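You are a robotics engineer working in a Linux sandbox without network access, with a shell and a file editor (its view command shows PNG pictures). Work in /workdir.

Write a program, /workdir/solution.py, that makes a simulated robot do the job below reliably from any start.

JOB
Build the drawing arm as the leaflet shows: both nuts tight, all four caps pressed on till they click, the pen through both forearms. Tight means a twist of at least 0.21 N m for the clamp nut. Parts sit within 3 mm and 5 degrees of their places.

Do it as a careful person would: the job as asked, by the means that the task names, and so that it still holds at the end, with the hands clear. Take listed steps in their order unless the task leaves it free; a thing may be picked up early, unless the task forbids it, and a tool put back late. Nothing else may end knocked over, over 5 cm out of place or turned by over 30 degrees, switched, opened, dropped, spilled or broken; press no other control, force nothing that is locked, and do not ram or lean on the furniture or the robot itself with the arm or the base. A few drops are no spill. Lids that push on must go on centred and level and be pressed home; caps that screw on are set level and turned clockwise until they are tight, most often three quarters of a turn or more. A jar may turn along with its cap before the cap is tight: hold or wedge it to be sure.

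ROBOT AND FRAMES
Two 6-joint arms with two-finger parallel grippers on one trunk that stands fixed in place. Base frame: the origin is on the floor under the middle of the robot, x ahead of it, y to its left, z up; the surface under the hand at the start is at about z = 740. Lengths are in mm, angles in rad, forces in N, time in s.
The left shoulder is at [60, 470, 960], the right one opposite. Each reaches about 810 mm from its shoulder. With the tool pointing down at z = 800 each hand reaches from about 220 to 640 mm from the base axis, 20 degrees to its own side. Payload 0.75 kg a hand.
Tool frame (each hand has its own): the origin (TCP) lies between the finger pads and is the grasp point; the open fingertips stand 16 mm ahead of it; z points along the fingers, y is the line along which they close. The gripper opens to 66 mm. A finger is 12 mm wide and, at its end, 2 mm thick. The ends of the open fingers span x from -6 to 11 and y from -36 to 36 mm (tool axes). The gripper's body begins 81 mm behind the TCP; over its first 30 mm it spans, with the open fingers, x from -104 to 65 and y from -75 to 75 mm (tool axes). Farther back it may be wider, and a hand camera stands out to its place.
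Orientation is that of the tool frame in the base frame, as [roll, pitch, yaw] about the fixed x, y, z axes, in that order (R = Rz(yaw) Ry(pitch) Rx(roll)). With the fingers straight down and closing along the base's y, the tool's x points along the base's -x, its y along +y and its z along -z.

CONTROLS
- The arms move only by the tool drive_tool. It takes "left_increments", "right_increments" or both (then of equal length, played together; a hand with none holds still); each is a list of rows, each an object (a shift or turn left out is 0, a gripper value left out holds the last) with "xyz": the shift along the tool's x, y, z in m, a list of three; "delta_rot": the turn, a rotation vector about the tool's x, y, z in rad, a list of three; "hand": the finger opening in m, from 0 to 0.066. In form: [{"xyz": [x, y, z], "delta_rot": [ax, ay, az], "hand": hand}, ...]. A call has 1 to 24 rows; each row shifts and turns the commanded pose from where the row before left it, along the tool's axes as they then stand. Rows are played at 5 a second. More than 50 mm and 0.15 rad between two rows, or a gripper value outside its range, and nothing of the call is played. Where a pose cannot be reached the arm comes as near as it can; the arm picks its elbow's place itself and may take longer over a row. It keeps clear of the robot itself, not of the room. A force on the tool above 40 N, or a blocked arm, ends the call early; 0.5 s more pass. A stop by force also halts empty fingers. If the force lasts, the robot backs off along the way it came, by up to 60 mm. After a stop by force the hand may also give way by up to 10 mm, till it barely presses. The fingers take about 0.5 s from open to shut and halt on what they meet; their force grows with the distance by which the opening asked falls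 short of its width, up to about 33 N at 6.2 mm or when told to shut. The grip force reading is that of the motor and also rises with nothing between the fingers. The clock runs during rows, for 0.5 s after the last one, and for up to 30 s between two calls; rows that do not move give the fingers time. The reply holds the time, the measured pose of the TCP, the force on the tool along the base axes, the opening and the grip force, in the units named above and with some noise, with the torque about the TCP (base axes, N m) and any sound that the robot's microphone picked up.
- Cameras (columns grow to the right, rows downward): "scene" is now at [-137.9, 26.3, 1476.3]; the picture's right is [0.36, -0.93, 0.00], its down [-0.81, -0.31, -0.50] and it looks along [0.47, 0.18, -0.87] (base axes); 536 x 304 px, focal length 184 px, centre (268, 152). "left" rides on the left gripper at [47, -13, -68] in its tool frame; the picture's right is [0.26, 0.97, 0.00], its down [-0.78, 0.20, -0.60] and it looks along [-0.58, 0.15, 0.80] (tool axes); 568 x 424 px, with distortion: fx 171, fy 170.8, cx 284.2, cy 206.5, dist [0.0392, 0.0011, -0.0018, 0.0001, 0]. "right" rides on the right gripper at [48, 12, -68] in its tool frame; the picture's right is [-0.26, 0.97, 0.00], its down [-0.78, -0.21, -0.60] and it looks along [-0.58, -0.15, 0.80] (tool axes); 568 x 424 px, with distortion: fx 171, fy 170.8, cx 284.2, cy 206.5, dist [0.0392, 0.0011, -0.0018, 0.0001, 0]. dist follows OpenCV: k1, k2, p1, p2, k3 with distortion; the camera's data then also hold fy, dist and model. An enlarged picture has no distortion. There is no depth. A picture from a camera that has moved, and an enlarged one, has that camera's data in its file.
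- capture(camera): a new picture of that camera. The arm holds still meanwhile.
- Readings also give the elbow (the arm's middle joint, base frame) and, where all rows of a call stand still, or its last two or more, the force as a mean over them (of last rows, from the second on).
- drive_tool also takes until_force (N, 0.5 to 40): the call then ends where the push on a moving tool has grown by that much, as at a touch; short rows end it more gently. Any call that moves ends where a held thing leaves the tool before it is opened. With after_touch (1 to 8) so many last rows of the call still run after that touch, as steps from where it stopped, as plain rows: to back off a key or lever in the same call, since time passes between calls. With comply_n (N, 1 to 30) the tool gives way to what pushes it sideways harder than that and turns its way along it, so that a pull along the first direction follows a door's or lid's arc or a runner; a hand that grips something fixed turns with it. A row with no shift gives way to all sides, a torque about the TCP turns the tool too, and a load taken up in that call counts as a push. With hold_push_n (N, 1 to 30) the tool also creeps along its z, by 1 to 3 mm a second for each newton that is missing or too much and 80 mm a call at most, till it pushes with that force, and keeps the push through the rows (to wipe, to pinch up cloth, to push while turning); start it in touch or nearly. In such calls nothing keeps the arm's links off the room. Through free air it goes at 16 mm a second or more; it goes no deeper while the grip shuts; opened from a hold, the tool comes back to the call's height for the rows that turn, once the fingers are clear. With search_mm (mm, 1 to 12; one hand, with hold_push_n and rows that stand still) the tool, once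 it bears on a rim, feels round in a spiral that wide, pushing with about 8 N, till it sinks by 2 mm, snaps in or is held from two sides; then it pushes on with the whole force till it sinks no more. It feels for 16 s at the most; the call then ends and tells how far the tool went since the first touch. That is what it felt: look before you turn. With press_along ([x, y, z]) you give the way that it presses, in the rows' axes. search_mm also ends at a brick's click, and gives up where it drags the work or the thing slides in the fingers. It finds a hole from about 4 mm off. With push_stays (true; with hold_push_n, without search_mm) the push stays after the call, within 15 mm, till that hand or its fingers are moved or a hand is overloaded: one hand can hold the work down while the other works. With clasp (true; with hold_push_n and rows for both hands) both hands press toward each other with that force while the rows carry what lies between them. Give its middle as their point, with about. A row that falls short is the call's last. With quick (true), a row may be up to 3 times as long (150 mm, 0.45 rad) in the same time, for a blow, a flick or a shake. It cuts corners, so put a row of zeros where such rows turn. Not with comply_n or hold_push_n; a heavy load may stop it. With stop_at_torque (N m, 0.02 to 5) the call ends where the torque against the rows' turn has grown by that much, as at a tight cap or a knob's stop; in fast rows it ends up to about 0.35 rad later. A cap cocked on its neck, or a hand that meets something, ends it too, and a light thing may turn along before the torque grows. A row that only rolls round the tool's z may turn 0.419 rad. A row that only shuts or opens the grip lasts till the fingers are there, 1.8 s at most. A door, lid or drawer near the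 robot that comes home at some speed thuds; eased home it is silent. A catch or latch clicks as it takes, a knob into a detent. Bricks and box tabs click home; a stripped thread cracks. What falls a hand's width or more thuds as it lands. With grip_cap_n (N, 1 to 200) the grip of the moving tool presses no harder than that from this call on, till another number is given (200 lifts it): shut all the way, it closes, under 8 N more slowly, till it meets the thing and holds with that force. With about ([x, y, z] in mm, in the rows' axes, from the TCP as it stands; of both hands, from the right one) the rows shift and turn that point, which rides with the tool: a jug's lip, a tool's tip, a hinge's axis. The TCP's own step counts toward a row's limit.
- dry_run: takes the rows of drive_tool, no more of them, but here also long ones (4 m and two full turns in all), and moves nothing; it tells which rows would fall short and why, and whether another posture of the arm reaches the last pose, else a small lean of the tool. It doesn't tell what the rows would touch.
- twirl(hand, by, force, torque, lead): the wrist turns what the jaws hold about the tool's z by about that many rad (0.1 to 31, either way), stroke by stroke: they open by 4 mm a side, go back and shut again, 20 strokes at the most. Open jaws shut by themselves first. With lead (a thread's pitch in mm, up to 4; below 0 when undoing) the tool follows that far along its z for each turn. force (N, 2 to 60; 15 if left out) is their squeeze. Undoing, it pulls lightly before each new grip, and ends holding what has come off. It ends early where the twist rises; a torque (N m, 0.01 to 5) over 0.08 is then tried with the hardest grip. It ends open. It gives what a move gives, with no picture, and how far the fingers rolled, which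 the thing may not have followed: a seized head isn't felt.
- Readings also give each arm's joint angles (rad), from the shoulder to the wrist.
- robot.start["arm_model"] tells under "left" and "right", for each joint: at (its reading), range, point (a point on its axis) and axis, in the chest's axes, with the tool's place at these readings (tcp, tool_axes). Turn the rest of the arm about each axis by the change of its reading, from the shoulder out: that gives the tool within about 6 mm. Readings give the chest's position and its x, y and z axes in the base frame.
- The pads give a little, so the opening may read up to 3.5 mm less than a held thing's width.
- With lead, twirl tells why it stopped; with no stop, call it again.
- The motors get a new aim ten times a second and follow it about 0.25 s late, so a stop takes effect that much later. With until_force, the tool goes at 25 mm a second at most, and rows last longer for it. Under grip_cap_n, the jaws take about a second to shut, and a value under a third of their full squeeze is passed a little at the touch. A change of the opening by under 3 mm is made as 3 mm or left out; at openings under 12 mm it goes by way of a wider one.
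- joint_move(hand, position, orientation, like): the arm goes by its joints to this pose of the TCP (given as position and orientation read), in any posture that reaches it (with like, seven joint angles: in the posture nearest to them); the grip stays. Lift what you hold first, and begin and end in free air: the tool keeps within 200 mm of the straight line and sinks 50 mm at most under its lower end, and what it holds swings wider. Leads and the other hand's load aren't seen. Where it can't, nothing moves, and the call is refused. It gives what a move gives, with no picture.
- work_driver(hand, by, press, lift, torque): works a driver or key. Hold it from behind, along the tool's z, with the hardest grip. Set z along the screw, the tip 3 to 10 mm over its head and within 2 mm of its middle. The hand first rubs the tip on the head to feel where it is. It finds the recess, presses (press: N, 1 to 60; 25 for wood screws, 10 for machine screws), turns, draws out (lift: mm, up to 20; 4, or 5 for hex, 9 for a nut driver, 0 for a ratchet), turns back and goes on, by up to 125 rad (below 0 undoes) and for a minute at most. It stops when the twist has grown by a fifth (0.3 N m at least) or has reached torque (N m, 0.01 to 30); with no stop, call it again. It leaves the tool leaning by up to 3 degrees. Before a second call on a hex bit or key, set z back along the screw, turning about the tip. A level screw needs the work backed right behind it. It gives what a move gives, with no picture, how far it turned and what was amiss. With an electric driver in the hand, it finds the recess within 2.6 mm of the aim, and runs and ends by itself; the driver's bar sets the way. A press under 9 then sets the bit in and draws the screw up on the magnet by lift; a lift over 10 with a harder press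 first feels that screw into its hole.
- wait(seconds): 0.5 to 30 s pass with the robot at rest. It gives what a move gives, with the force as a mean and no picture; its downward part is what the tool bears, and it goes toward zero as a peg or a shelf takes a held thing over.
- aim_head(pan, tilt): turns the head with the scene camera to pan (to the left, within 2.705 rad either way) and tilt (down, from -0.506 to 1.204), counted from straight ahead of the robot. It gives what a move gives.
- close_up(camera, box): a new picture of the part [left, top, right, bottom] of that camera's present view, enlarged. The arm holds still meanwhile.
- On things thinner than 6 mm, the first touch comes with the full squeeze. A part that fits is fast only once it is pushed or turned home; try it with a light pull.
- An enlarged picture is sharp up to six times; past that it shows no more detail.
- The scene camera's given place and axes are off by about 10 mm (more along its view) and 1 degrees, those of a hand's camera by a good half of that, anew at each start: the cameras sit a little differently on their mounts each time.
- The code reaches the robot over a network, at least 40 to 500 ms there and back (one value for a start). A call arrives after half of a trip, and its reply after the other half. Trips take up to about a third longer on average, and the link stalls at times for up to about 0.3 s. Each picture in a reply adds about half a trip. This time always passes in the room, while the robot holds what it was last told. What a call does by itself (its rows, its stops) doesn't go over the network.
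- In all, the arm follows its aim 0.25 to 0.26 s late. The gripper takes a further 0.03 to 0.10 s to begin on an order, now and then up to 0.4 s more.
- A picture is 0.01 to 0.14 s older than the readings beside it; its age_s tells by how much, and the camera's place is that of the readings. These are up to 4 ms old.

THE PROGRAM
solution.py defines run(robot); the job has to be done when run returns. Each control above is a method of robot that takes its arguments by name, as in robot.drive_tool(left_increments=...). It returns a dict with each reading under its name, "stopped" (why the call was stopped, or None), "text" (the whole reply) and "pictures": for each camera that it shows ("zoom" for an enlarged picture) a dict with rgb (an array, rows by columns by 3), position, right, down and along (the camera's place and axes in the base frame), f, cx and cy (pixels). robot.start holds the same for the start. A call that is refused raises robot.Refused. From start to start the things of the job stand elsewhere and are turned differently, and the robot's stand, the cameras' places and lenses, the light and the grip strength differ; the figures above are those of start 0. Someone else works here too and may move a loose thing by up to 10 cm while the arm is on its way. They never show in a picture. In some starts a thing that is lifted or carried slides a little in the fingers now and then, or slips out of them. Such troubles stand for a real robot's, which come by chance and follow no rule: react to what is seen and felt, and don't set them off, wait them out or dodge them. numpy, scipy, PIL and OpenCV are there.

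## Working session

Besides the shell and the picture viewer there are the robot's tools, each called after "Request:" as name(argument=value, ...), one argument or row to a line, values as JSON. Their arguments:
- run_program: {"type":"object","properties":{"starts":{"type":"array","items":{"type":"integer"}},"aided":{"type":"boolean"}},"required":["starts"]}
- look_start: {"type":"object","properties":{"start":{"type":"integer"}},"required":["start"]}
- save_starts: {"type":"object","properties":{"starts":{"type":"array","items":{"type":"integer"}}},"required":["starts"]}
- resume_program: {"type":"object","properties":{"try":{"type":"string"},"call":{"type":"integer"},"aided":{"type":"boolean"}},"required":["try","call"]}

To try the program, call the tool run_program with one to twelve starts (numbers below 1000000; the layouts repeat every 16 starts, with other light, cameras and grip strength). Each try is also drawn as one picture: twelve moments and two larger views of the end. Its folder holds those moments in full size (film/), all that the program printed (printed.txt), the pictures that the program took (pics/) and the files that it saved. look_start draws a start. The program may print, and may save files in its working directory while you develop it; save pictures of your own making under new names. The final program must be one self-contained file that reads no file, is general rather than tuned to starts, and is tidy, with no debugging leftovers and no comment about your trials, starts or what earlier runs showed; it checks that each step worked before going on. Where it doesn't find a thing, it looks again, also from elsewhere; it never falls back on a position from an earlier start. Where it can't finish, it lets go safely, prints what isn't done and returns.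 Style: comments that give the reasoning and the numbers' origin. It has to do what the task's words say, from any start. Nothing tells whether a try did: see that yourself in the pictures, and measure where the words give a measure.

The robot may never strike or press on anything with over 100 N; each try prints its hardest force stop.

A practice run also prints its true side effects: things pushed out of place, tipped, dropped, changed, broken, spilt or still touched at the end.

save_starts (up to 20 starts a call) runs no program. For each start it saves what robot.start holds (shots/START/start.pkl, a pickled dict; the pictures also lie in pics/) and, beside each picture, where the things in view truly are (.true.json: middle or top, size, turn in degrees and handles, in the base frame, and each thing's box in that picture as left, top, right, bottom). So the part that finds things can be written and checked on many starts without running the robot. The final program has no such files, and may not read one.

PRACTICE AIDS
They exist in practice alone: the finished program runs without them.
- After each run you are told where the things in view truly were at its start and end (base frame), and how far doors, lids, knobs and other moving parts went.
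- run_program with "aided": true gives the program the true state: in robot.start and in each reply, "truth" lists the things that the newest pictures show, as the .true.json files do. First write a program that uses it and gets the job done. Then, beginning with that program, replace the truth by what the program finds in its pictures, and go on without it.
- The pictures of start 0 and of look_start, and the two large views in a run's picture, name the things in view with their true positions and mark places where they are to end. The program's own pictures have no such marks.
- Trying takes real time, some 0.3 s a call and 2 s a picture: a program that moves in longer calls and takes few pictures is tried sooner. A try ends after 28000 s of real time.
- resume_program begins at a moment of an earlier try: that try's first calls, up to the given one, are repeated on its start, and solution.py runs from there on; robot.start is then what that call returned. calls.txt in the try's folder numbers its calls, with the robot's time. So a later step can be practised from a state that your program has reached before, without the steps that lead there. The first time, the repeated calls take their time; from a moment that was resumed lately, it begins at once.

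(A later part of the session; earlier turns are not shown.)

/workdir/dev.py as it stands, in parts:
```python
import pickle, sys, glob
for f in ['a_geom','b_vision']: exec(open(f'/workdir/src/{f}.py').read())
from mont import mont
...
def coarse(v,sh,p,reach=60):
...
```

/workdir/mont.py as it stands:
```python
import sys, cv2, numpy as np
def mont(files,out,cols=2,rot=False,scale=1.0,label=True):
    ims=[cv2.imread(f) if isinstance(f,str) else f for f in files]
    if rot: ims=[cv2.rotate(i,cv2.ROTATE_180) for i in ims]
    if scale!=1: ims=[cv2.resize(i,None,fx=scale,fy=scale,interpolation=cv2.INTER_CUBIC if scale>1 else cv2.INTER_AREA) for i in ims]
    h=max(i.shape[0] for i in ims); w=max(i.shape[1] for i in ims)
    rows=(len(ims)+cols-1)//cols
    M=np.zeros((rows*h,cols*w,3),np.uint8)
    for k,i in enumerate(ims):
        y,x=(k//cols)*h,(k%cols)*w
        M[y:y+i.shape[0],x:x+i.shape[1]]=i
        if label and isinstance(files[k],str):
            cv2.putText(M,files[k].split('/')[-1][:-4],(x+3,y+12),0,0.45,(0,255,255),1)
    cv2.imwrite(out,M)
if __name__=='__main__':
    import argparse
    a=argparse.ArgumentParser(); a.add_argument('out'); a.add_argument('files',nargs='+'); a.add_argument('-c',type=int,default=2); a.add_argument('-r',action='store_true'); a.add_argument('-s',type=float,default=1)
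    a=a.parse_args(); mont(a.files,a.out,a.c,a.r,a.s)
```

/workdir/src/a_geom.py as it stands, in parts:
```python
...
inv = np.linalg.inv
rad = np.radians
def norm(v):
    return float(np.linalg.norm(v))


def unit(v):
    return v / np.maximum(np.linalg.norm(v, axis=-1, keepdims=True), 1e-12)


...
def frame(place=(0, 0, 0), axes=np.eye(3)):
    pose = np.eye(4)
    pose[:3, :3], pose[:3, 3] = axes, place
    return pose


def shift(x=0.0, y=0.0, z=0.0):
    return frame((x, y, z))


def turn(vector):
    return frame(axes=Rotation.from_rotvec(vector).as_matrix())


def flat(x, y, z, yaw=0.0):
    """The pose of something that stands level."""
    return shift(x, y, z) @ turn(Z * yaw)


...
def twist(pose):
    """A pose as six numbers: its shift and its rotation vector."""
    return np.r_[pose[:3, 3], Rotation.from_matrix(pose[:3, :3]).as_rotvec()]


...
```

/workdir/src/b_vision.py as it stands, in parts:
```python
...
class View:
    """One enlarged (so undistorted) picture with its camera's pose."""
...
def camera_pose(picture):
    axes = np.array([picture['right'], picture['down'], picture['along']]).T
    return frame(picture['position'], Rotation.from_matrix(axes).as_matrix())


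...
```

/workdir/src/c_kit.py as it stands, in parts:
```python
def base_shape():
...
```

View /workdir/v/a.png

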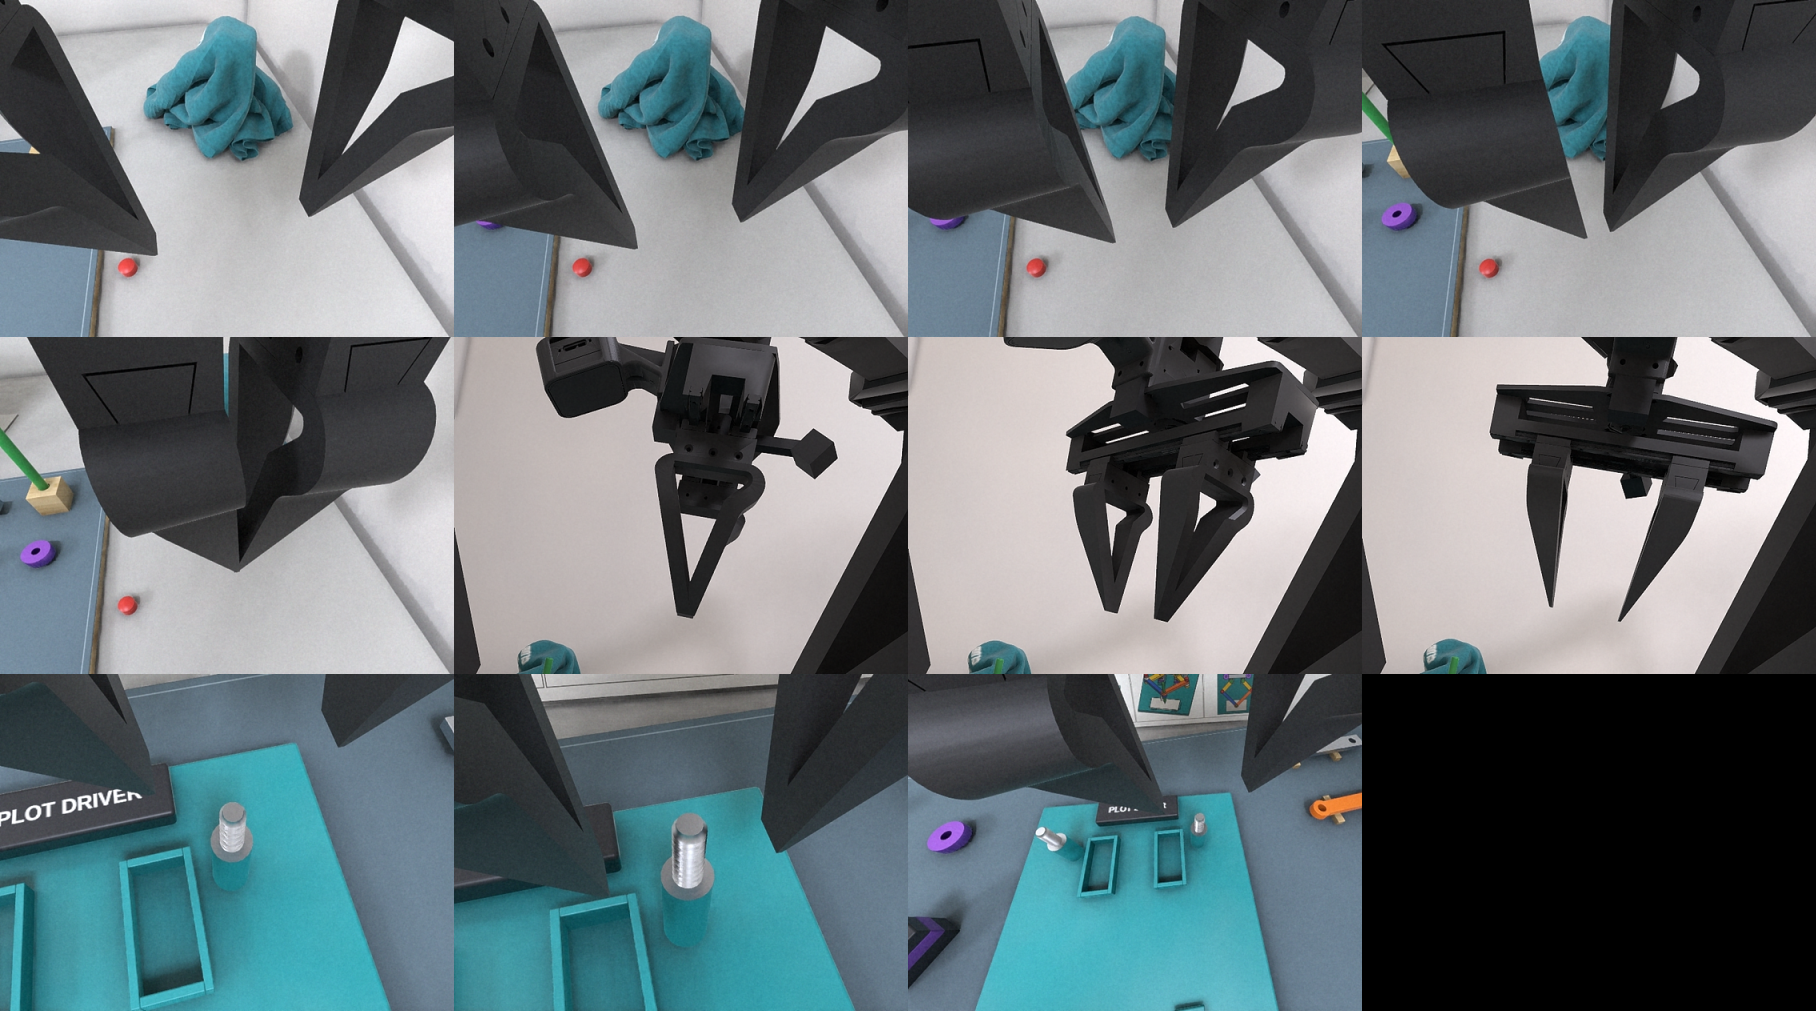

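```bash
cd /workdir
cat > src/d_arm.py <<'E'
class Chain:
    """An arm's six joints, from the robot's own arm model (its third joint is a dummy)."""

    def __init__(self, model, chest):
        used = [0, 1, 3, 4, 5, 6]
        self.zero = np.array(model['at'])[used]
        self.range = np.array(model['range'])[used]
        self.points = at(chest, np.array(model['point'])[used])
        self.axes = unit(np.array(model['axis'])[used] @ chest[:3, :3].T)
        self.tool = chest @ frame(model['tcp'], Rotation.from_matrix(np.array(model['tool_axes']).T).as_matrix())
        self.shoulder = self.points[1]
        self.hand_length = norm(self.tool[:3, 3] - self.points[4])

    def forward(self, angles):
        """The tool's pose, and how its place and turn (base axes) change with each joint."""
        pose, points, axes = np.eye(4), [], []
        turns = Rotation.from_rotvec(self.axes * (angles - self.zero)[:, None]).as_matrix()
        for point, axis, spin in zip(self.points, self.axes, turns):
            points.append(at(pose, point))
            axes.append(pose[:3, :3] @ axis)
            pose = pose @ frame(point - spin @ point, spin)
        pose = pose @ self.tool
        return pose, np.hstack([np.cross(axes, pose[:3, 3] - points), axes]).T

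    def inverse(self, pose, angles):
        """The joint angles for a pose, found from nearby ones."""
        scale = np.array([1, 1, 1, 200, 200, 200])
        for _ in range(40):
            now, jacobian = self.forward(angles)
            miss = gap(now, pose) * scale
            if norm(miss) < 0.005:
                break
            jacobian = jacobian * scale[:, None]
            step = np.linalg.solve(jacobian.T @ jacobian + np.eye(6), jacobian.T @ miss)
            angles = angles + step / max(1, np.abs(step).max() / 0.3)
        return angles


def gap(a, b):
    """The shift and the turn, both in base axes, that lead from pose a to pose b."""
    return np.r_[b[:3, 3] - a[:3, 3], Rotation.from_matrix(b[:3, :3] @ a[:3, :3].T).as_rotvec()]
E
sed -i "s/\['a_geom','b_vision'\]/['a_geom','b_vision','c_kit','d_arm']/" dev.py
cat > an1.py <<'E'
from dev import *
np.set_printoptions(suppress=True,linewidth=200)
L=pickle.load(open('runs/006_start12/log.pkl','rb'))
st=pickle.load(open('shots/12/start.pkl','rb'))
ch=Chain(st['arm_model']['right'],shift(0,0,960))
sh=base_shape(); B=flat(422.5,-100,750)
def rp(r,h): return frame(r[h+'_position'],Rotation.from_euler('xyz',r[h+'_orientation']).as_matrix())
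mount=inv(rp(st,'right'))@camera_pose(st['pictures']['right'])
e0=None
for e in L:
    if 'cmd' not in e: continue
    v=View(e['pic']); rd=v.pose.copy()
    p=coarse(v,sh,B,40) if e0 is None else last
    p,share=fit([(v,sh,np.eye(4),())],p,(20,20,20,.1,.1,.1),(12,6,3,2)); last=p
    true=B@inv(p)@rd@inv(mount); tool=rd@inv(mount)
    q=np.array(e['read']['right_joint angles'])[[0,1,3,4,5,6]]
    qr=ch.inverse(tool,q); qt=ch.inverse(true,q); qc=ch.inverse(frame(*e['cmd']),q)
    g=gap(tool,true); 
    if e0 is None: e0=qt-qr; print(g,e0*1e3,(qr-q)*1e3)
    print(f"{e['tag']:8s} {share:.2f}",g[:3].round(1),np.degrees(g[3:]).round(2),'true-read',((qt-qr-e0)*1e3).round(1),'read-cmd',((qr-qc)*1e3).round(1))
E
time python3 an1.py
```

```text
[-3.0223497   3.25946187  6.73292549 -0.00872183 -0.01791193  0.03240043] [ 14.94221016 -13.21765105   1.69682244 -18.73073313   3.69155124 -14.08225837] [-0.02634973  0.92818179 -3.39466824 -0.61501858  1.135448    0.3384754 ]
start    0.89 [-3.   3.3  6.7] [-0.5  -1.03  1.86] true-read [0. 0. 0. 0. 0. 0.] read-cmd [-1.5  2.1 -2.9 -4.1  6.1  2.6]
wait     0.90 [-2.7  3.1  6.6] [-0.47 -1.02  1.88] true-read [-0.8  0.6 -0.5  0.5 -0.3 -1.3] read-cmd [-0.2  3.3 -5.7 -4.3  6.3  2.9]
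ax0 8    0.89 [-2.8  3.4  6.8] [-0.51 -1.03  1.85] true-read [-0.1  1.  -1.8 -0.1  0.7 -0.3] read-cmd [ 3.9  0.4  1.7 -4.7  2.6  6.8]
ax0 16   0.89 [-2.7  3.6  6.9] [-0.51 -0.97  1.82] true-read [-0.4  2.5 -4.8  0.8  2.8 -0.9] read-cmd [ 3.3 -0.4  1.7 -5.1  3.1  5.7]
ax0 8    0.87 [-2.6  3.3  6.8] [-0.51 -1.    1.85] true-read [-0.5  0.8 -1.3  0.   0.7 -0.4] read-cmd [ -3.1  31.  -12.1  -4.7   8.7   0.7]
ax0 0    0.82 [-2.8  3.5  6.7] [-0.52 -1.08  1.88] true-read [ 0.6  0.   0.1 -1.4 -0.6  1. ] read-cmd [ -2.3  40.8 -10.   -4.7   7.3   2. ]
ax0 -8   0.77 [-3.3  3.6  6.6] [-0.54 -1.13  1.89] true-read [ 1.9 -1.3  2.6 -2.5 -2.   2.8] read-cmd [-3.2 38.5 -8.2 -4.7  6.9  0.8]
ax0 -16  0.77 [-3.2  3.4  6.5] [-0.51 -1.17  1.91] true-read [ 1.8 -1.5  3.1 -2.8 -3.1  2.8] read-cmd [ -2.7  42.8 -15.4  -4.9  11.1   1.3]
ax0 -8   0.82 [-2.9  3.3  6.5] [-0.53 -1.13  1.9 ] true-read [ 0.9 -0.2  1.1 -2.1 -1.6  1.3] read-cmd [ 3.8 17.   2.7 -4.7  0.1  7. ]
ax0 0    0.89 [-3.   3.2  6.8] [-0.53 -1.08  1.83] true-read [ 0.3 -0.3  0.4 -1.  -0.3  0.9] read-cmd [ 4.6 -0.4  1.7 -5.   2.6  7.6]
ax1 8    0.87 [-3.   3.2  6.6] [-0.53 -1.05  1.85] true-read [-0.   0.7 -0.6 -0.7  0.2 -0.1] read-cmd [-3.4  2.9 -1.6 -5.2  3.1  0.4]
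ax1 16   0.89 [-3.2  3.3  6.8] [-0.52 -1.05  1.84] true-read [ 0.2  0.1  0.1 -0.6  0.1 -0.2] read-cmd [-3.   2.  -1.8 -5.3  3.1  0.7]
ax1 8    0.86 [-2.9  3.5  6.6] [-0.51 -1.1   1.85] true-read [ 0.5  0.3  0.4 -1.4 -1.2  0.7] read-cmd [  1.9  26.8 -13.6  -5.4  11.1   4.7]
ax1 0    0.81 [-2.8  3.5  6.6] [-0.51 -1.1   1.9 ] true-read [ 0.8 -0.   0.6 -1.6 -1.3  0.9] read-cmd [ 3.6 39.3 -8.7 -5.5  7.5  6.8]
ax1 -8   0.81 [-2.7  3.4  6.5] [-0.51 -1.05  1.89] true-read [ 0.3  0.3  0.1 -1.1 -0.8  0.8] read-cmd [  3.9  40.6 -11.6  -5.5   8.9   7. ]
ax1 -16  0.83 [-3.1  3.5  6.8] [-0.48 -1.02  1.91] true-read [ 0.7 -1.3  1.9 -0.3 -1.   1.2] read-cmd [ 4.  39.8 -9.4 -5.7  7.2  7. ]
ax1 -8   0.84 [-3.   3.   6.2] [-0.51 -0.98  1.88] true-read [-0.2 -0.4  2.3  0.1 -1.4  0.1] read-cmd [-2.6 17.   8.2 -5.6 -1.8  1.5]
ax1 0    0.89 [-2.8  3.1  6.7] [-0.52 -1.    1.84] true-read [-0.4  0.7 -1.3 -0.1  1.1 -0.1] read-cmd [-1.9  0.5  3.1 -5.6  0.1  2.2]
ax2 8    0.89 [-3.   3.3  6.8] [-0.5  -1.02  1.84] true-read [ 0.1  0.2 -0.5  0.1  0.4  0.1] read-cmd [-1.9  9.  -2.3 -5.8  3.5  2.1]
ax2 16   0.89 [-3.   3.5  6.7] [-0.52 -0.99  1.84] true-read [ 0.3  2.  -3.4  0.   2.1  0. ] read-cmd [-1.7 14.3  1.3 -5.6  1.3  2. ]
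ax2 8    0.90 [-2.9  3.3  6.7] [-0.51 -1.02  1.85] true-read [-0.   1.1 -1.9 -0.   0.9 -0.4] read-cmd [ -1.2   9.1 -14.8  -5.6  10.2   2.4]
ax2 0    0.89 [-3.   3.4  6.8] [-0.48 -1.02  1.85] true-read [-0.   0.3 -0.6  0.4  0.2 -0.3] read-cmd [ -1.2   3.5 -16.   -5.7   9.6   1.6]
ax2 -8   0.88 [-2.6  3.3  6.8] [-0.51 -1.04  1.87] true-read [-0.5  1.3 -2.5 -0.1  1.1 -0.6] read-cmd [ -0.1   0.7 -12.6  -5.7   8.6   2.8]
ax2 -16  0.87 [-2.7  3.1  6.8] [-0.5  -1.04  1.86] true-read [-0.7 -0.4  0.7 -0.3 -0.4 -0.1] read-cmd [ 0.2  0.  -9.9 -5.6  7.7  2.7]
ax2 -8   0.85 [-2.9  3.2  6.6] [-0.51 -1.03  1.88] true-read [-0.1 -0.1  0.7 -0.4 -0.5  0.1] read-cmd [-0.3  8.2  2.3 -5.6 -0.2  2.7]
ax2 0    0.85 [-2.6  3.4  6.7] [-0.51 -1.02  1.86] true-read [-0.1  1.3 -2.4 -0.4  1.3  0.2] read-cmd [-0.1 15.   2.4 -5.6  1.   2.9]
rot0 6   0.82 [-3.1  2.5  6.9] [-0.52 -1.24  1.85] true-read [-0.3 -4.5  6.6 -2.4 -4.2  1.9] read-cmd [  4.7  38.1  -7.7 -12.1   5.7   8. ]
rot0 0   0.90 [-2.7  3.1  7. ] [-0.46 -1.04  1.88] true-read [-0.8 -0.4 -0.3  0.4  0.  -1. ] read-cmd [-4.4 -4.1 11.1  1.3 -8.2  0.9]
rot0 -6  0.87 [-2.9  4.3  6.5] [-0.53 -0.89  1.87] true-read [ 1.2  5.3 -7.7  0.3  3.9 -0.8] read-cmd [-2.1 -2.8  8.3 -4.1 -5.2 -0.3]
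rot0 0   0.80 [-2.7  3.4  6.9] [-0.52 -1.07  1.88] true-read [ 0.4  0.  -0.5 -1.4  0.1  0.8] read-cmd [  3.3  40.3  -8.4 -10.8   4.8   6.4]
rot1 6   0.82 [-2.2  3.5  6.7] [-0.47 -1.03  1.71] true-read [-0.5  4.6 -8.9 -0.3  4.4  1.3] read-cmd [ 3.7 -5.  11.1 -9.8 -9.3  1.5]
rot1 0   0.80 [-2.7  3.5  6.6] [-0.52 -1.09  1.91] true-read [ 0.6  0.3 -0.2 -1.6 -0.9  0.6] read-cmd [ -1.9  40.6 -11.3  -3.8  12.1   0.2]
rot1 -6  0.86 [-3.9  3.5  6.7] [-0.61 -1.1   2.  ] true-read [ 2.1 -3.1  6.8 -2.4 -3.6  1.9] read-cmd [-5.  37.5 -5.1  0.3  4.2 -2.1]
rot1 0   0.89 [-3.   3.4  6.7] [-0.56 -1.07  1.83] true-read [ 0.6  0.7 -1.2 -1.4  0.6  1.5] read-cmd [ 2.3 -2.2  7.4 -4.3 -3.4  1.1]
rot2 6   0.85 [-3.2  3.   6.7] [-0.54 -1.06  1.85] true-read [ 0.2 -1.6  3.2 -1.1 -1.6  0.5] read-cmd [ 1.7  5.  -6.8 -8.7  7.4  6.9]
rot2 0   0.88 [-2.8  3.3  6.7] [-0.56 -1.07  1.82] true-read [ 0.4  1.  -1.8 -1.4  0.9  1.3] read-cmd [ 1.4  5.3 -1.3 -4.8  2.9  1.2]
rot2 -6  0.89 [-2.6  3.8  6.7] [-0.48 -1.03  1.86] true-read [ 0.2  2.7 -4.8  0.2  1.9  0.1] read-cmd [ 1.3  5.9 -0.8 -6.6  1.9  2.1]
rot2 0   0.86 [-2.9  3.4  6.9] [-0.49 -1.04  1.87] true-read [ 0.1  0.6 -1.7 -0.1  1.   0. ] read-cmd [ 0.9  6.2 -0.6 -2.4  1.4  5.6]
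real	0m4.476s
user	0m4.399s
sys	0m0.164s
```

```bash
cd /workdir
cat src/a_geom.py src/d_arm.py > solution.py; cat >> solution.py <<'E'
import pickle
def rp(r,h): return frame(r[h+'_position'],Rotation.from_euler('xyz',r[h+'_orientation']).as_matrix())
def rows(a,b,n):
    out=[];g=gap(a,b);p=a
    for k in range(1,n+1):
        q=frame(a[:3,3]+g[:3]*k/n,turn(g[3:]*k/n)[:3,:3]@a[:3,:3]); t=twist(inv(p)@q); p=q
        out.append(dict(xyz=list(t[:3]/1000),delta_rot=list(t[3:])))
    return out
D=frame(axes=np.diag([-1.,1,-1]))
def run(robot):
    r=robot.start; H=('left','right'); log=[]
    ch={h:Chain(r['arm_model'][h],shift(0,0,960)) for h in H}
    cmd={h:rp(r,h) for h in H}
    def qs(h): return np.array(r[h+'_joint angles'])[[0,1,3,4,5,6]]
    def go(t,tag,still=1):
        nonlocal r
        n=max(int(max(norm(gap(cmd[h],t[h])[:3])/45,norm(gap(cmd[h],t[h])[3:])/.14))+1 for h in H)
        r=robot.drive_tool(**{h+'_increments':rows(cmd[h],t[h],n)+[{}]*still for h in H})
        cmd.update(t); assert not r['stopped'],r['stopped']
        log.append(dict(tag=tag,cmd=dict(cmd),read={k:v for k,v in r.items() if k not in('pictures','text')}))
    for rr,az,z,tilt in [(540,25,930,0),(400,25,930,0),(260,10,930,0),(330,10,930,.5),(520,20,930,.5),(640,15,960,.6),(580,20,900,0),(450,0,900,-.3)]:
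        P={}
        for h,s in zip(H,(1,-1)):
            a=-s*rad(az); P[h]=shift(60+rr*np.cos(a),s*470+rr*np.sin(a),z)@turn(Z*a)@turn(-Y*tilt)@D
        go(P,'to')
        q={h:ch[h].inverse(P[h],qs(h)) for h in H}
        for sg in ([1,1,1,1,1,1],[-1,-1,-1,-1,-1,-1],[1,-1,1,-1,1,-1],[-1,1,-1,1,-1,1]):
            d=np.array(sg)*np.array([.02,.04,.04,.03,.03,.03])
            go({h:ch[h].forward(q[h]+d*.5)[0] for h in H},'pre',0)
            go({h:ch[h].forward(q[h]+d)[0] for h in H},sg,3)
    pickle.dump(dict(log=log,start={k:v for k,v in robot.start.items() if k!='pictures'}),open('log.pkl','wb'))
E
```

```text
(no output)
```

Request:
run_program(
  starts=[12,5,10],
)

```text
start 12: the program ran to its end; ended at 100 s after 72 calls; force stops 0; side effects: none; picture: runs/007_start12/film.png
truly, at the start (base frame, mm): drawing slate middle [315.0, 150.0, 761.0], turned -90.0 degrees; servo motor middle [408.0, 54.0, 780.0], turned -128.0 degrees; upper arm middle [435.0, 247.0, 768.0], turned -90.0 degrees; spacer ring middle [265.0, -250.0, 755.0], turned 60.0 degrees; footed forearm middle [515.0, 231.0, 775.0], turned -90.0 degrees; servo motor middle [282.0, -295.0, 780.0], turned 66.0 degrees; upper arm middle [380.0, 247.0, 768.0], turned -90.0 degrees; spacer ring middle [370.0, -400.0, 755.0], turned -90.0 degrees; plain forearm middle [445.0, -354.0, 763.0], turned -90.0 degrees; clamp bar middle [525.0, -340.0, 762.0], turned -90.0 degrees; felt pen middle [524.0, -470.0, 802.0], turned -90.0 degrees; shaft cap middle [312.0, 37.0, 756.0], turned 130.0 degrees; elbow cap middle [305.0, -400.0, 756.0], turned -90.0 degrees; clamp nut middle [497.0, 64.0, 757.0], turned -64.0 degrees; elbow cap middle [374.0, -558.0, 746.0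], turned 37.0 degrees; clamp nut middle [445.0, -470.0, 757.0], turned -90.0 degrees
truly, at the end (base frame, mm): drawing slate middle [315.0, 150.0, 761.0], turned -90.0 degrees; servo motor middle [408.0, 54.0, 780.0], turned -128.0 degrees; upper arm middle [435.0, 247.0, 768.0], turned -90.0 degrees; spacer ring middle [265.0, -250.0, 755.0], turned 60.0 degrees; footed forearm middle [515.0, 231.0, 775.0], turned -90.0 degrees; servo motor middle [282.0, -295.0, 780.0], turned 66.0 degrees; upper arm middle [380.0, 247.0, 768.0], turned -90.0 degrees; spacer ring middle [370.0, -400.0, 755.0], turned -90.0 degrees; plain forearm middle [445.0, -354.0, 763.0], turned -90.0 degrees; clamp bar middle [525.0, -340.0, 762.0], turned -90.0 degrees; felt pen middle [524.0, -470.0, 802.0], turned -90.0 degrees; shaft cap middle [312.0, 37.0, 756.0], turned 130.0 degrees; elbow cap middle [305.0, -400.0, 756.0], turned -90.0 degrees; clamp nut middle [497.0, 64.0, 757.0], turned -64.0 degrees; elbow cap middle [374.0, -558.0, 746.0], turned 37.0 degrees; clamp nut middle [445.0, -470.0, 757.0], turned -90.0 degrees

start 5: the program ran to its end; ended at 109 s after 72 calls; force stops 0; side effects: none; picture: runs/007_start5/film.png
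truly, at the start (base frame, mm): drawing slate middle [365.0, 200.0, 761.0], turned -90.0 degrees; servo motor middle [435.0, 134.0, 780.0], turned 94.0 degrees; upper arm middle [485.0, 297.0, 768.0], turned -90.0 degrees; footed forearm middle [565.0, 281.0, 775.0], turned -90.0 degrees; servo motor middle [424.0, -219.0, 780.0], turned 158.0 degrees; upper arm middle [430.0, 297.0, 768.0], turned -90.0 degrees; spacer ring middle [623.0, -505.0, 745.0], turned -49.0 degrees; plain forearm middle [495.0, -304.0, 763.0], turned -90.0 degrees; clamp bar middle [575.0, -290.0, 762.0], turned -90.0 degrees; felt pen middle [574.0, -420.0, 802.0], turned -90.0 degrees; shaft cap middle [339.0, 87.0, 756.0], turned -58.0 degrees; elbow cap middle [529.0, -505.0, 746.0], turned 148.0 degrees; clamp nut middle [582.0, 189.0, 757.0], turned -174.0 degrees; shaft cap middle [457.0, 224.0, 756.0], turned -134.0 degrees; elbow cap middle [403.0, -534.0, 746.0], turned 145.0 degrees; clamp nut middle [495.0, -420.0, 757.0], turned -90.0 degrees
truly, at the end (base frame, mm): drawing slate middle [365.0, 200.0, 761.0], turned -90.0 degrees; servo motor middle [435.0, 134.0, 780.0], turned 94.0 degrees; upper arm middle [485.0, 297.0, 768.0], turned -90.0 degrees; footed forearm middle [565.0, 281.0, 775.0], turned -90.0 degrees; servo motor middle [424.0, -219.0, 780.0], turned 158.0 degrees; upper arm middle [430.0, 297.0, 768.0], turned -90.0 degrees; spacer ring middle [623.0, -505.0, 745.0], turned -49.0 degrees; plain forearm middle [495.0, -304.0, 763.0], turned -90.0 degrees; clamp bar middle [575.0, -290.0, 762.0], turned -90.0 degrees; felt pen middle [574.0, -420.0, 802.0], turned -90.0 degrees; shaft cap middle [339.0, 87.0, 756.0], turned -58.0 degrees; elbow cap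 middle [529.0, -505.0, 746.0], turned 148.0 degrees; clamp nut middle [582.0, 189.0, 757.0], turned -174.0 degrees; shaft cap middle [457.0, 224.0, 756.0], turned -134.0 degrees; elbow cap middle [403.0, -534.0, 746.0], turned 145.0 degrees; clamp nut middle [495.0, -420.0, 757.0], turned -90.0 degrees

start 10: the program ran to its end; ended at 85 s after 72 calls; force stops 0; side effects: none; picture: runs/007_start10/film.png
truly, at the start (base frame, mm): drawing slate middle [415.0, 250.0, 761.0], turned -90.0 degrees; servo motor middle [500.0, 145.0, 780.0], turned 49.0 degrees; upper arm middle [535.0, 347.0, 768.0], turned -90.0 degrees; spacer ring middle [451.0, -151.0, 755.0], turned 162.0 degrees; footed forearm middle [615.0, 331.0, 775.0], turned -90.0 degrees; servo motor middle [362.0, -238.0, 780.0], turned 116.0 degrees; upper arm middle [480.0, 347.0, 768.0], turned -90.0 degrees; spacer ring middle [470.0, -300.0, 755.0], turned -90.0 degrees; plain forearm middle [545.0, -254.0, 763.0], turned -90.0 degrees; clamp bar middle [625.0, -240.0, 762.0], turned -90.0 degrees; felt pen middle [624.0, -370.0, 802.0], turned -90.0 degrees; shaft cap middle [323.0, -33.0, 746.0], turned -16.0 degrees; elbow cap middle [320.0, -393.0, 746.0], turned 166.0 degrees; clamp nut middle [659.0, 205.0, 757.0], turned 92.0 degrees; shaft cap middle [323.0, 205.0, 746.0], turned -164.0 degrees; elbow cap middle [405.0, -350.0, 756.0], turned -90.0 degrees
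truly, at the end (base frame, mm): drawing slate middle [415.0, 250.0, 761.0], turned -90.0 degrees; servo motor middle [500.0, 145.0, 780.0], turned 49.0 degrees; upper arm middle [535.0, 347.0, 768.0], turned -90.0 degrees; spacer ring middle [451.0, -151.0, 755.0], turned 162.0 degrees; footed forearm middle [615.0, 331.0, 775.0], turned -90.0 degrees; servo motor middle [362.0, -238.0, 780.0], turned 116.0 degrees; upper arm middle [480.0, 347.0, 768.0], turned -90.0 degrees; spacer ring middle [470.0, -300.0, 755.0], turned -90.0 degrees; plain forearm middle [545.0, -254.0, 763.0], turned -90.0 degrees; clamp bar middle [625.0, -240.0, 762.0], turned -90.0 degrees; felt pen middle [624.0, -370.0, 802.0], turned -90.0 degrees; shaft cap middle [323.0, -33.0, 746.0], turned -16.0 degrees; clamp nut middle [659.0, 205.0, 757.0], turned 92.0 degrees; shaft cap middle [323.0, 205.0, 746.0], turned -164.0 degrees; elbow cap middle [405.0, -350.0, 756.0], turned -90.0 degrees; clamp nut middle [503.0, -470.0, 747.0], turned -17.0 degrees
```

```bash
cd /workdir; cat > an2.py <<'E'
from dev import *
np.set_printoptions(suppress=True,linewidth=200)
def rp(r,h): return frame(r[h+'_position'],Rotation.from_euler('xyz',r[h+'_orientation']).as_matrix())
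for s in (12,5,10):
  D=pickle.load(open(f'runs/007_start{s}/log.pkl','rb'))
  for h in ('left','right'):
    ch=Chain(D['start']['arm_model'][h],shift(0,0,960)); E=[];T=[];S=[];lev=[]
    for e in D['log']:
        if isinstance(e['tag'],str): continue
        r=e['read']; q=np.array(r[h+'_joint angles'])[[0,1,3,4,5,6]]
        qr=ch.inverse(rp(r,h),q); qc=ch.inverse(e['cmd'][h],q); J=ch.forward(qr)[1].copy(); J[:3]/=1000
        E.append(qr-qc); T.append(J.T@np.r_[r[h+'_mean force'],r[h+'_moment']]); S.append(e['tag'])
        p=ch.forward(qr)[0]; lev.append(norm((p[:3,3]-ch.shoulder)[:2]))
    E=np.array(E)*1e3;T=np.array(T);S=np.array(S)
    print(s,h,'Kp',[round(np.polyfit(E[:,j]-np.repeat(E[:,j].reshape(-1,4).mean(1),4),T[:,j],1)[0]*1e3,1) for j in range(6)])
    for k in range(0,len(E),4):
        e=E[k:k+4]; sg=S[k:k+4]
        hi=np.array([e[sg[:,j]<0,j].mean() for j in range(6)]); lo=np.array([e[sg[:,j]>0,j].mean() for j in range(6)])
        if s==12 and h=='right' or k in(0,8): print('  ',round(lev[k]),'mid',((hi+lo)/2).round(1),'half',((hi-lo)/2).round(1),'tmid',T[k:k+4].mean(0).round(2),'rep',np.array([np.ptp(e[sg[:,j]<0,j]) for j in range(6)]).round(1))
E
python3 an2.py | sed 's/np.float64//g; s/  */ /g'
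```

```text
12 left Kp [(69.5), (27.6), (193.5), (15.3), (194.5), (3.8)]
 525 mid [-3.6 8.6 7.2 16.8 -3.1 -3.1] half [ 1.7 21.8 7. 2.6 3.2 1.2] tmid [ 0.03 0.46 0.23 -0.02 0.02 0.02] rep [0.6 2.5 7. 3.8 4.5 4.5]
 242 mid [-13.9 1. 8.5 26.7 -7.5 -27.4] half [ 1.1 11.8 7.5 3.8 6.2 2.3] tmid [-0.02 0.22 0.12 -0.05 -0.06 0. ] rep [3.7 2.4 1.7 5.5 5. 0.1]
12 right Kp [(39.9), (32.1), (38.9), (4.5), (181.1), (3.6)]
 524 mid [-0.7 17.6 -3.6 1.1 5.1 -0.3] half [ 3.5 20.2 1.3 2.8 5.3 4.6] tmid [ 0.04 0.35 -0.01 -0. -0.13 0. ] rep [0.2 2.7 1.3 0.3 3.1 1.1]
 382 mid [-1.7 10. -3.7 -0.7 5. -3.4] half [ 4.5 15.7 3.5 1. 5.3 0.9] tmid [ 0.11 0.25 0.03 0.01 -0.09 -0.02] rep [0.7 4. 0.3 2.5 3.5 5.8]
 243 mid [-0.1 5.9 -1.4 3.2 -0.5 -3.4] half [ 2.2 12. 6.6 1.5 3.2 4.2] tmid [-0. 0.14 0.07 -0.01 -0.04 0.02] rep [2.5 0.3 0.6 2.7 2. 3.9]
 311 mid [-2.7 2.4 1.7 7.1 0.9 -7.5] half [ 5.3 10.6 6.5 0.4 1.4 3.3] tmid [0.01 0.27 0.26 0.01 0.05 0.01] rep [ 0.9 1.9 2.9 10.4 6.5 12.7]
 502 mid [-0.7 13.7 -3.6 -0.7 6.5 -1.5] half [ 3.4 17.2 5.3 0.5 3. 2.6] tmid [ 0.06 0.37 0.14 -0.02 0.04 -0.03] rep [4.8 1.1 4.9 5.2 2.2 0.6]
 627 mid [ 0.7 20.9 -6. 2.6 7.4 -0.5] half [ 3.7 17.9 2.7 2.2 4.4 1.5] tmid [ 0.01 0.39 0.03 -0. -0.09 0.01] rep [ 1.4 1.1 15.3 0.9 6. 0.3]
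 565 mid [ 0.3 34.2 -31.5 0.6 18.8 0.4] half [ 3.1 13.1 -5.8 2.3 5.9 2.3] tmid [ 0.06 0.13 -0.24 0.02 -0.32 -0.01] rep [ 1. 1.8 37.6 5.5 22.7 1.2]
 434 mid [ 0.6 18. -7.1 4.3 2.5 1.9] half [ 2.4 18.8 2.3 3. 4.9 1.8] tmid [-0. 0.13 -0.33 -0.01 -0.32 -0.01] rep [0. 5.5 7.3 3.4 5.9 5.3]
5 left Kp [(47.9), (32.3), (190.0), (12.9), (163.3), (4.5)]
 526 mid [-3. 9.3 -2.6 14.2 0.6 -4.6] half [ 2.1 19. 5. 4.2 3.4 2. ] tmid [ 0.04 -0.15 -0.62 0.02 -0.49 0.01] rep [0.1 2.8 1.7 3. 1.1 2.6]
 242 mid [ -9. -1.6 4.8 21.6 -4.4 -19.1] half [ 3. 10.3 8.5 3. 3.5 4.2] tmid [ 0.02 0.15 0.08 0. -0.05 0.01] rep [0.3 0.3 3.2 0.2 4. 5.4]
5 right Kp [(65.0), (30.1), (259.8), (13.1), (199.8), (4.1)]
 525 mid [ 0.5 20.9 -10. 2.2 9.6 1.1] half [ 3.3 21.8 4.8 1.6 3.2 5.2] tmid [ 0.05 0.47 0.23 0.02 0. -0. ] rep [0.8 4. 3.5 0.1 5.4 1.4]
 241 mid [-1.6 0.2 2.5 7.1 -0.5 -3.9] half [ 3. 13. 9.2 3.6 1.6 0.8] tmid [ 0.02 0.21 0.11 0.02 -0.06 0.01] rep [3.5 0.3 3.6 0.9 6.1 6.5]
10 left Kp [(43.8), (27.2), (72.0), (12.1), (124.1), (0.4)]
 526 mid [ -0.6 18.9 -14.2 11.4 5.5 -1.1] half [ 2.9 19.9 6.2 2.8 3.6 0.2] tmid [-0.06 0.05 -0.29 -0.03 -0.27 0.03] rep [ 0.1 2.3 23.9 1.6 12.7 1.3]
 243 mid [-10. 3.5 2.3 17.8 -3.2 -17.7] half [ 4.3 14.9 8.3 2.9 4. 0.2] tmid [ 0.03 0.17 0. -0.01 -0.11 -0.01] rep [11.1 12. 4.9 8.4 5.4 4.3]
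10 right Kp [(27.0), (28.0), (202.0), (10.0), (170.6), (4.3)]
 526 mid [ 0.2 17. -15.1 -2.5 10.4 0.6] half [ 0.6 21.4 3.9 1.3 4.5 0.4] tmid [ 0.03 0.46 0.07 0. -0.17 0. ] rep [2. 6.5 1.5 3.5 0.3 6.2]
 242 mid [-2.9 -1.6 -0. 3.8 3. -5.2] half [ 3.9 10.9 7.4 2. 3.3 1. ] tmid [ 0.02 0.22 0.19 -0.01 0. -0. ] rep [0.5 7.8 5.4 1.9 5. 6.9]
```

```bash
cd /workdir; cat src/a_geom.py src/d_arm.py > solution.py; cat >> solution.py <<'E'
import pickle
np.set_printoptions(suppress=True,linewidth=200)
def rp(r,h): return frame(r[h+'_position'],Rotation.from_euler('xyz',r[h+'_orientation']).as_matrix())
def rows(a,b,n=None):
    out=[];g=gap(a,b);p=a
    n=n or int(max(norm(g[:3])/45,norm(g[3:])/.14))+1
    for k in range(1,n+1):
        q=frame(a[:3,3]+g[:3]*k/n,turn(g[3:]*k/n)[:3,:3]@a[:3,:3]); t=twist(inv(p)@q); p=q
        out.append(dict(xyz=list(t[:3]/1000),delta_rot=list(t[3:])))
    return out
D=frame(axes=np.diag([-1.,1,-1]))
class Arm:
    def __init__(s,robot,h):
        s.robot=robot;s.h=h;s.r=robot.start;s.ch=Chain(s.r['arm_model'][h],shift(0,0,960));s.cmd=rp(s.r,h)
        s.lo=np.array([-3,-2,-10,-3,-2,-3.])*1e-3; s.hi=np.array([3,36,4,3,9,3.])*1e-3
    def q(s): return s.ch.inverse(rp(s.r,s.h),np.array(s.r[s.h+'_joint angles'])[[0,1,3,4,5,6]])
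    def play(s,poses,hand=None,**kw):
        R=[];p=s.cmd
        for t in poses: R+=rows(p,t);p=t
        if hand is not None: R[0]['hand']=hand/1000
        s.r=s.robot.drive_tool(**{s.h+'_increments':R},**kw); s.cmd=p
        if s.r['stopped']: print(s.r['stopped']); s.cmd=rp(s.r,s.h)
    def step(s,T,relax=True):
        q=s.q(); qt=s.ch.inverse(T,q); d=qt-q
        move=np.abs(d)>np.array([.25,.3,.4,.6,.6,1.5])*1e-3
        mid=(s.lo+s.hi)/2
        qc=np.where(move,qt-np.where(d>0,s.lo,s.hi),q-mid)
        A=s.ch.forward(qc)[0]
        s.play([A,A,A]+([s.ch.forward(np.where(move,qt,q)-mid)[0]] if relax else []))
        q2=s.q(); e=q2-qc; went=(q2-q)*np.sign(d)>0.3e-3
        for j in np.flatnonzero(move):
            edge=s.lo if d[j]>0 else s.hi
            new=e[j] if went[j] else e[j]-np.sign(d[j])*1e-3
            edge[j]+=(new-edge[j])*(0.7 if went[j] else 1)
        return d,q2-q
def run(robot):
    rng=np.random.default_rng(0)
    print(robot.dry_run(left_increments=[{'xyz':[-0.6,0,0]}]))
    for h,P,relax in [('right',shift(480,-120,860)@D,True),('right',shift(480,-120,860)@D,False),('left',shift(480,150,860)@turn(-Z*.7)@turn(-Y*.4)@D,True)]:
        if relax:
            a=Arm(robot,h)
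            if h=='left': a.play([shift(300,300,1000)@D])
        a.play([P])
        for k in range(7):
            T=shift(*rng.uniform(-4,4,3))@P@turn(rng.uniform(-.01,.01,3)); out=[]
            for i in range(5):
                d,m=a.step(T,relax); g=gap(rp(a.r,h),T); out.append(g[:3].round(1))
                if k==6: print('    want',(d*1e3).round(1),'got',(m*1e3).round(1))
            print(h,*out,np.degrees(norm(g[3:])).round(2))
        a.r=robot.wait(seconds=3); print('creep',gap(rp(a.r,h),T)[:3].round(1),(a.lo*1e3).round(1),(a.hi*1e3).round(1))
        if not relax: a.play([shift(300,-400,1000)@D])
    P=shift(450,150,775)@D
    a.play([shift(450,150,860)@D],0); a.play([P])
    for k in range(14):
        a.play([shift(0,0,-8*k)@P]*3); print(8*k,a.r['left_position'],np.degrees(gap(P,rp(a.r,'left'))[3:]).round(1),a.r['left_mean force'],((a.q()-a.ch.inverse(a.cmd,a.q()))*1e3).round(0))
        if a.r['left_mean force'][2]>28: break
    a.play([shift(450,150,860)@D])
E
cat > /workdir/last.sh <<'E'
#!/bin/bash
# newest run dir (optionally for a start)
ls -d /workdir/runs/*_start${1:-*} | sort | tail -1
E
chmod +x last.sh
```

```text
(no output)
```

Request:
run_program(
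  starts=[12],
)

```text
start 12: the program ran to its end; ended at 193 s after 123 calls; force stops 0; side effects: none; picture: runs/008_start12/film.png
truly, at the start (base frame, mm): drawing slate middle [315.0, 150.0, 761.0], turned -90.0 degrees; servo motor middle [408.0, 54.0, 780.0], turned -128.0 degrees; upper arm middle [435.0, 247.0, 768.0], turned -90.0 degrees; spacer ring middle [265.0, -250.0, 755.0], turned 60.0 degrees; footed forearm middle [515.0, 231.0, 775.0], turned -90.0 degrees; servo motor middle [282.0, -295.0, 780.0], turned 66.0 degrees; upper arm middle [380.0, 247.0, 768.0], turned -90.0 degrees; spacer ring middle [370.0, -400.0, 755.0], turned -90.0 degrees; plain forearm middle [445.0, -354.0, 763.0], turned -90.0 degrees; clamp bar middle [525.0, -340.0, 762.0], turned -90.0 degrees; felt pen middle [524.0, -470.0, 802.0], turned -90.0 degrees; shaft cap middle [312.0, 37.0, 756.0], turned 130.0 degrees; elbow cap middle [305.0, -400.0, 756.0], turned -90.0 degrees; clamp nut middle [497.0, 64.0, 757.0], turned -64.0 degrees; elbow cap middle [374.0, -558.0, 746.0], turned 37.0 degrees; clamp nut middle [445.0, -470.0, 757.0], turned -90.0 degrees
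truly, at the end (base frame, mm): drawing slate middle [315.0, 150.0, 761.0], turned -90.0 degrees; servo motor middle [408.0, 54.0, 780.0], turned -128.0 degrees; upper arm middle [435.0, 247.0, 768.0], turned -90.0 degrees; spacer ring middle [265.0, -250.0, 755.0], turned 60.0 degrees; footed forearm middle [515.0, 231.0, 775.0], turned -90.0 degrees; servo motor middle [282.0, -295.0, 780.0], turned 66.0 degrees; upper arm middle [380.0, 247.0, 768.0], turned -90.0 degrees; spacer ring middle [370.0, -400.0, 755.0], turned -90.0 degrees; plain forearm middle [445.0, -354.0, 763.0], turned -90.0 degrees; clamp bar middle [525.0, -340.0, 762.0], turned -90.0 degrees; felt pen middle [524.0, -470.0, 802.0], turned -90.0 degrees; shaft cap middle [312.0, 37.0, 756.0], turned 129.0 degrees; elbow cap middle [305.0, -400.0, 756.0], turned -90.0 degrees; clamp nut middle [497.0, 64.0, 757.0], turned -64.0 degrees; elbow cap middle [374.0, -558.0, 746.0], turned 37.0 degrees; clamp nut middle [445.0, -470.0, 757.0], turned -90.0 degrees
right [ 1.   0.8 -0.3] [ 0.6  0.3 -0.3] [ 0.1 -0.3  0.6] [-0.6 -0.8 -0.1] [ 0.2  0.3 -0.2] 0.12
right [-0.6  0.1 -0.7] [-0.4  0.3  0.2] [-0.3 -1.3 -1.2] [ 0.1 -0.2 -1.2] [-0.4  0.5 -0.2] 0.05
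    want [ -8.3   1.   -8.2  -2.2   7.2 -12.7] got [ -8.3   5.1 -11.9  -0.5  11.2  -8.1]
    want [-0.  -4.1  3.7 -1.6 -4.1 -4.6] got [-0.3 -0.8  0.6 -3.6 -0.7 -6.5]
    want [ 0.2 -3.3  3.2  1.9 -3.3  1.9] got [-0.4 -5.1  3.1  5.7 -2.6  3.4]
    want [ 0.6  1.8  0.1 -3.7 -0.7 -1.4] got [ 0.8  2.3  1.6 -4.6 -2.7 -3.2]
    want [-0.2 -0.4 -1.5  0.9  1.9  1.7] got [ 0.2 -2.4  2.8 -3.7 -0.   1. ]
right [ 0.4 -0.1  1.2] [-0.2  0.5  0.9] [ 0.2 -0.3 -1. ] [-0.   0.1  0.7] [-0.   0.9  0.2] 0.28
creep [-0.4  0.6 -1.1] [-2.6  2.6 -7.7 -8.8  5.8 -2. ] [ 1.9 38.4  0.4 -5.2  5.5  3.2]
left [ 1.   2.5 -2.2] [ 0.8  0.7 -1.7] [ 0.4 -0.4 -1. ] [ 0.8 -0.4  0.3] [ 0.6  0.9 -0.4] 0.43
left [-0.3 -1.3  0.4] [ 0.  -0.8  0.2] [-0.6  0.1 -0.7] [ 0.5 -0.7  0.1] [ 0.6 -0.1  1.4] 0.36
left [ 0.5 -0.2 -4.4] [ 1.6  0.7 -0.9] [-0.9  0.3 -0.2] [ 0.9 -1.9 -0.5] [-0.4  0.9 -1.5] 0.28
left [ 0.4 -0.4  0.9] [-1.8 -0.  -0.5] [ 0.3  1.5 -0.8] [-0.3  0.2 -0.6] [0.2 0.7 1.2] 0.24
left [ 0.  -1.3 -0.6] [-0.3  0.1 -0.1] [ 0.7 -0.2  0.3] [-0.3  0.1  0.4] [ 0.6 -1.3  0.7] 0.36
left [ 0.9  0.4 -0.5] [-0.4 -0.8 -0.1] [-0.2 -0.4  0. ] [-0.1  0.5  0.3] [ 0.6 -0.4  1.1] 0.25
    want [  0.8 -12.   19.5  17.8 -20.6 -13.4] got [  1.2 -14.   17.5  19.4 -23.7 -22.7]
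    want [-0.3  2.   2.  -1.6  3.1  9.3] got [ 0.2 -0.   3.5 -4.4  5.3 15.7]
    want [-0.6  2.  -1.5  2.8 -2.2 -6.3] got [ -2.5   4.1  -1.9   8.4  -3.8 -11. ]
    want [ 2.  -2.1  0.4 -5.5  1.6  4.7] got [ 0.7 -1.  -0.6 -9.4  5.2  8.2]
    want [ 1.3 -1.1  1.   3.9 -3.6 -3.5] got [ 0.9 -1.2  1.3  0.9 -4.1 -3.5]
left [-0.9  1.1 -2. ] [ 0.6 -0.5 -0.4] [-0.4 -0.2  0.8] [-0.3 -1.2  0.5] [-0.3 -0.5  0. ] 0.16
creep [-0.5 -0.2 -0.5] [ -4.2 -18.3   0.   19.   -0.9  -9.5] [  3.   21.5  15.6  17.9  -1.6 -11.6]
0 [452.7, 147.1, 783.8] [-0.8 -0.3  0.2] [1.45, -0.32, 2.43] [ -2. -12. -11.   9.  10.  -3.]
8 [452.6, 146.8, 776.0] [-0.8 -0.4  0.2] [2.32, -1.57, 2.67] [ -1. -13.  -9.   7.   8.  -1.]
16 [452.6, 146.4, 767.9] [-0.9 -0.4  0.2] [1.89, -0.79, 2.59] [ -1. -14.  -8.   9.   6.  -2.]
24 [453.1, 146.0, 766.1] [-1.  -0.6  0.2] [-1.21, 1.97, 12.84] [ -0. -27.  -6.   8.  13.  -1.]
32 [454.2, 144.9, 765.7] [-1.3 -0.9  0.2] [-5.78, 5.8, 22.45] [ -0. -42.  -5.   9.  21.  -2.]
40 [456.0, 143.1, 765.9] [-1.9 -1.5  0.2] [-10.35, 9.3, 28.46] [ -0. -60.  -2.  11.  21.  -3.]
```

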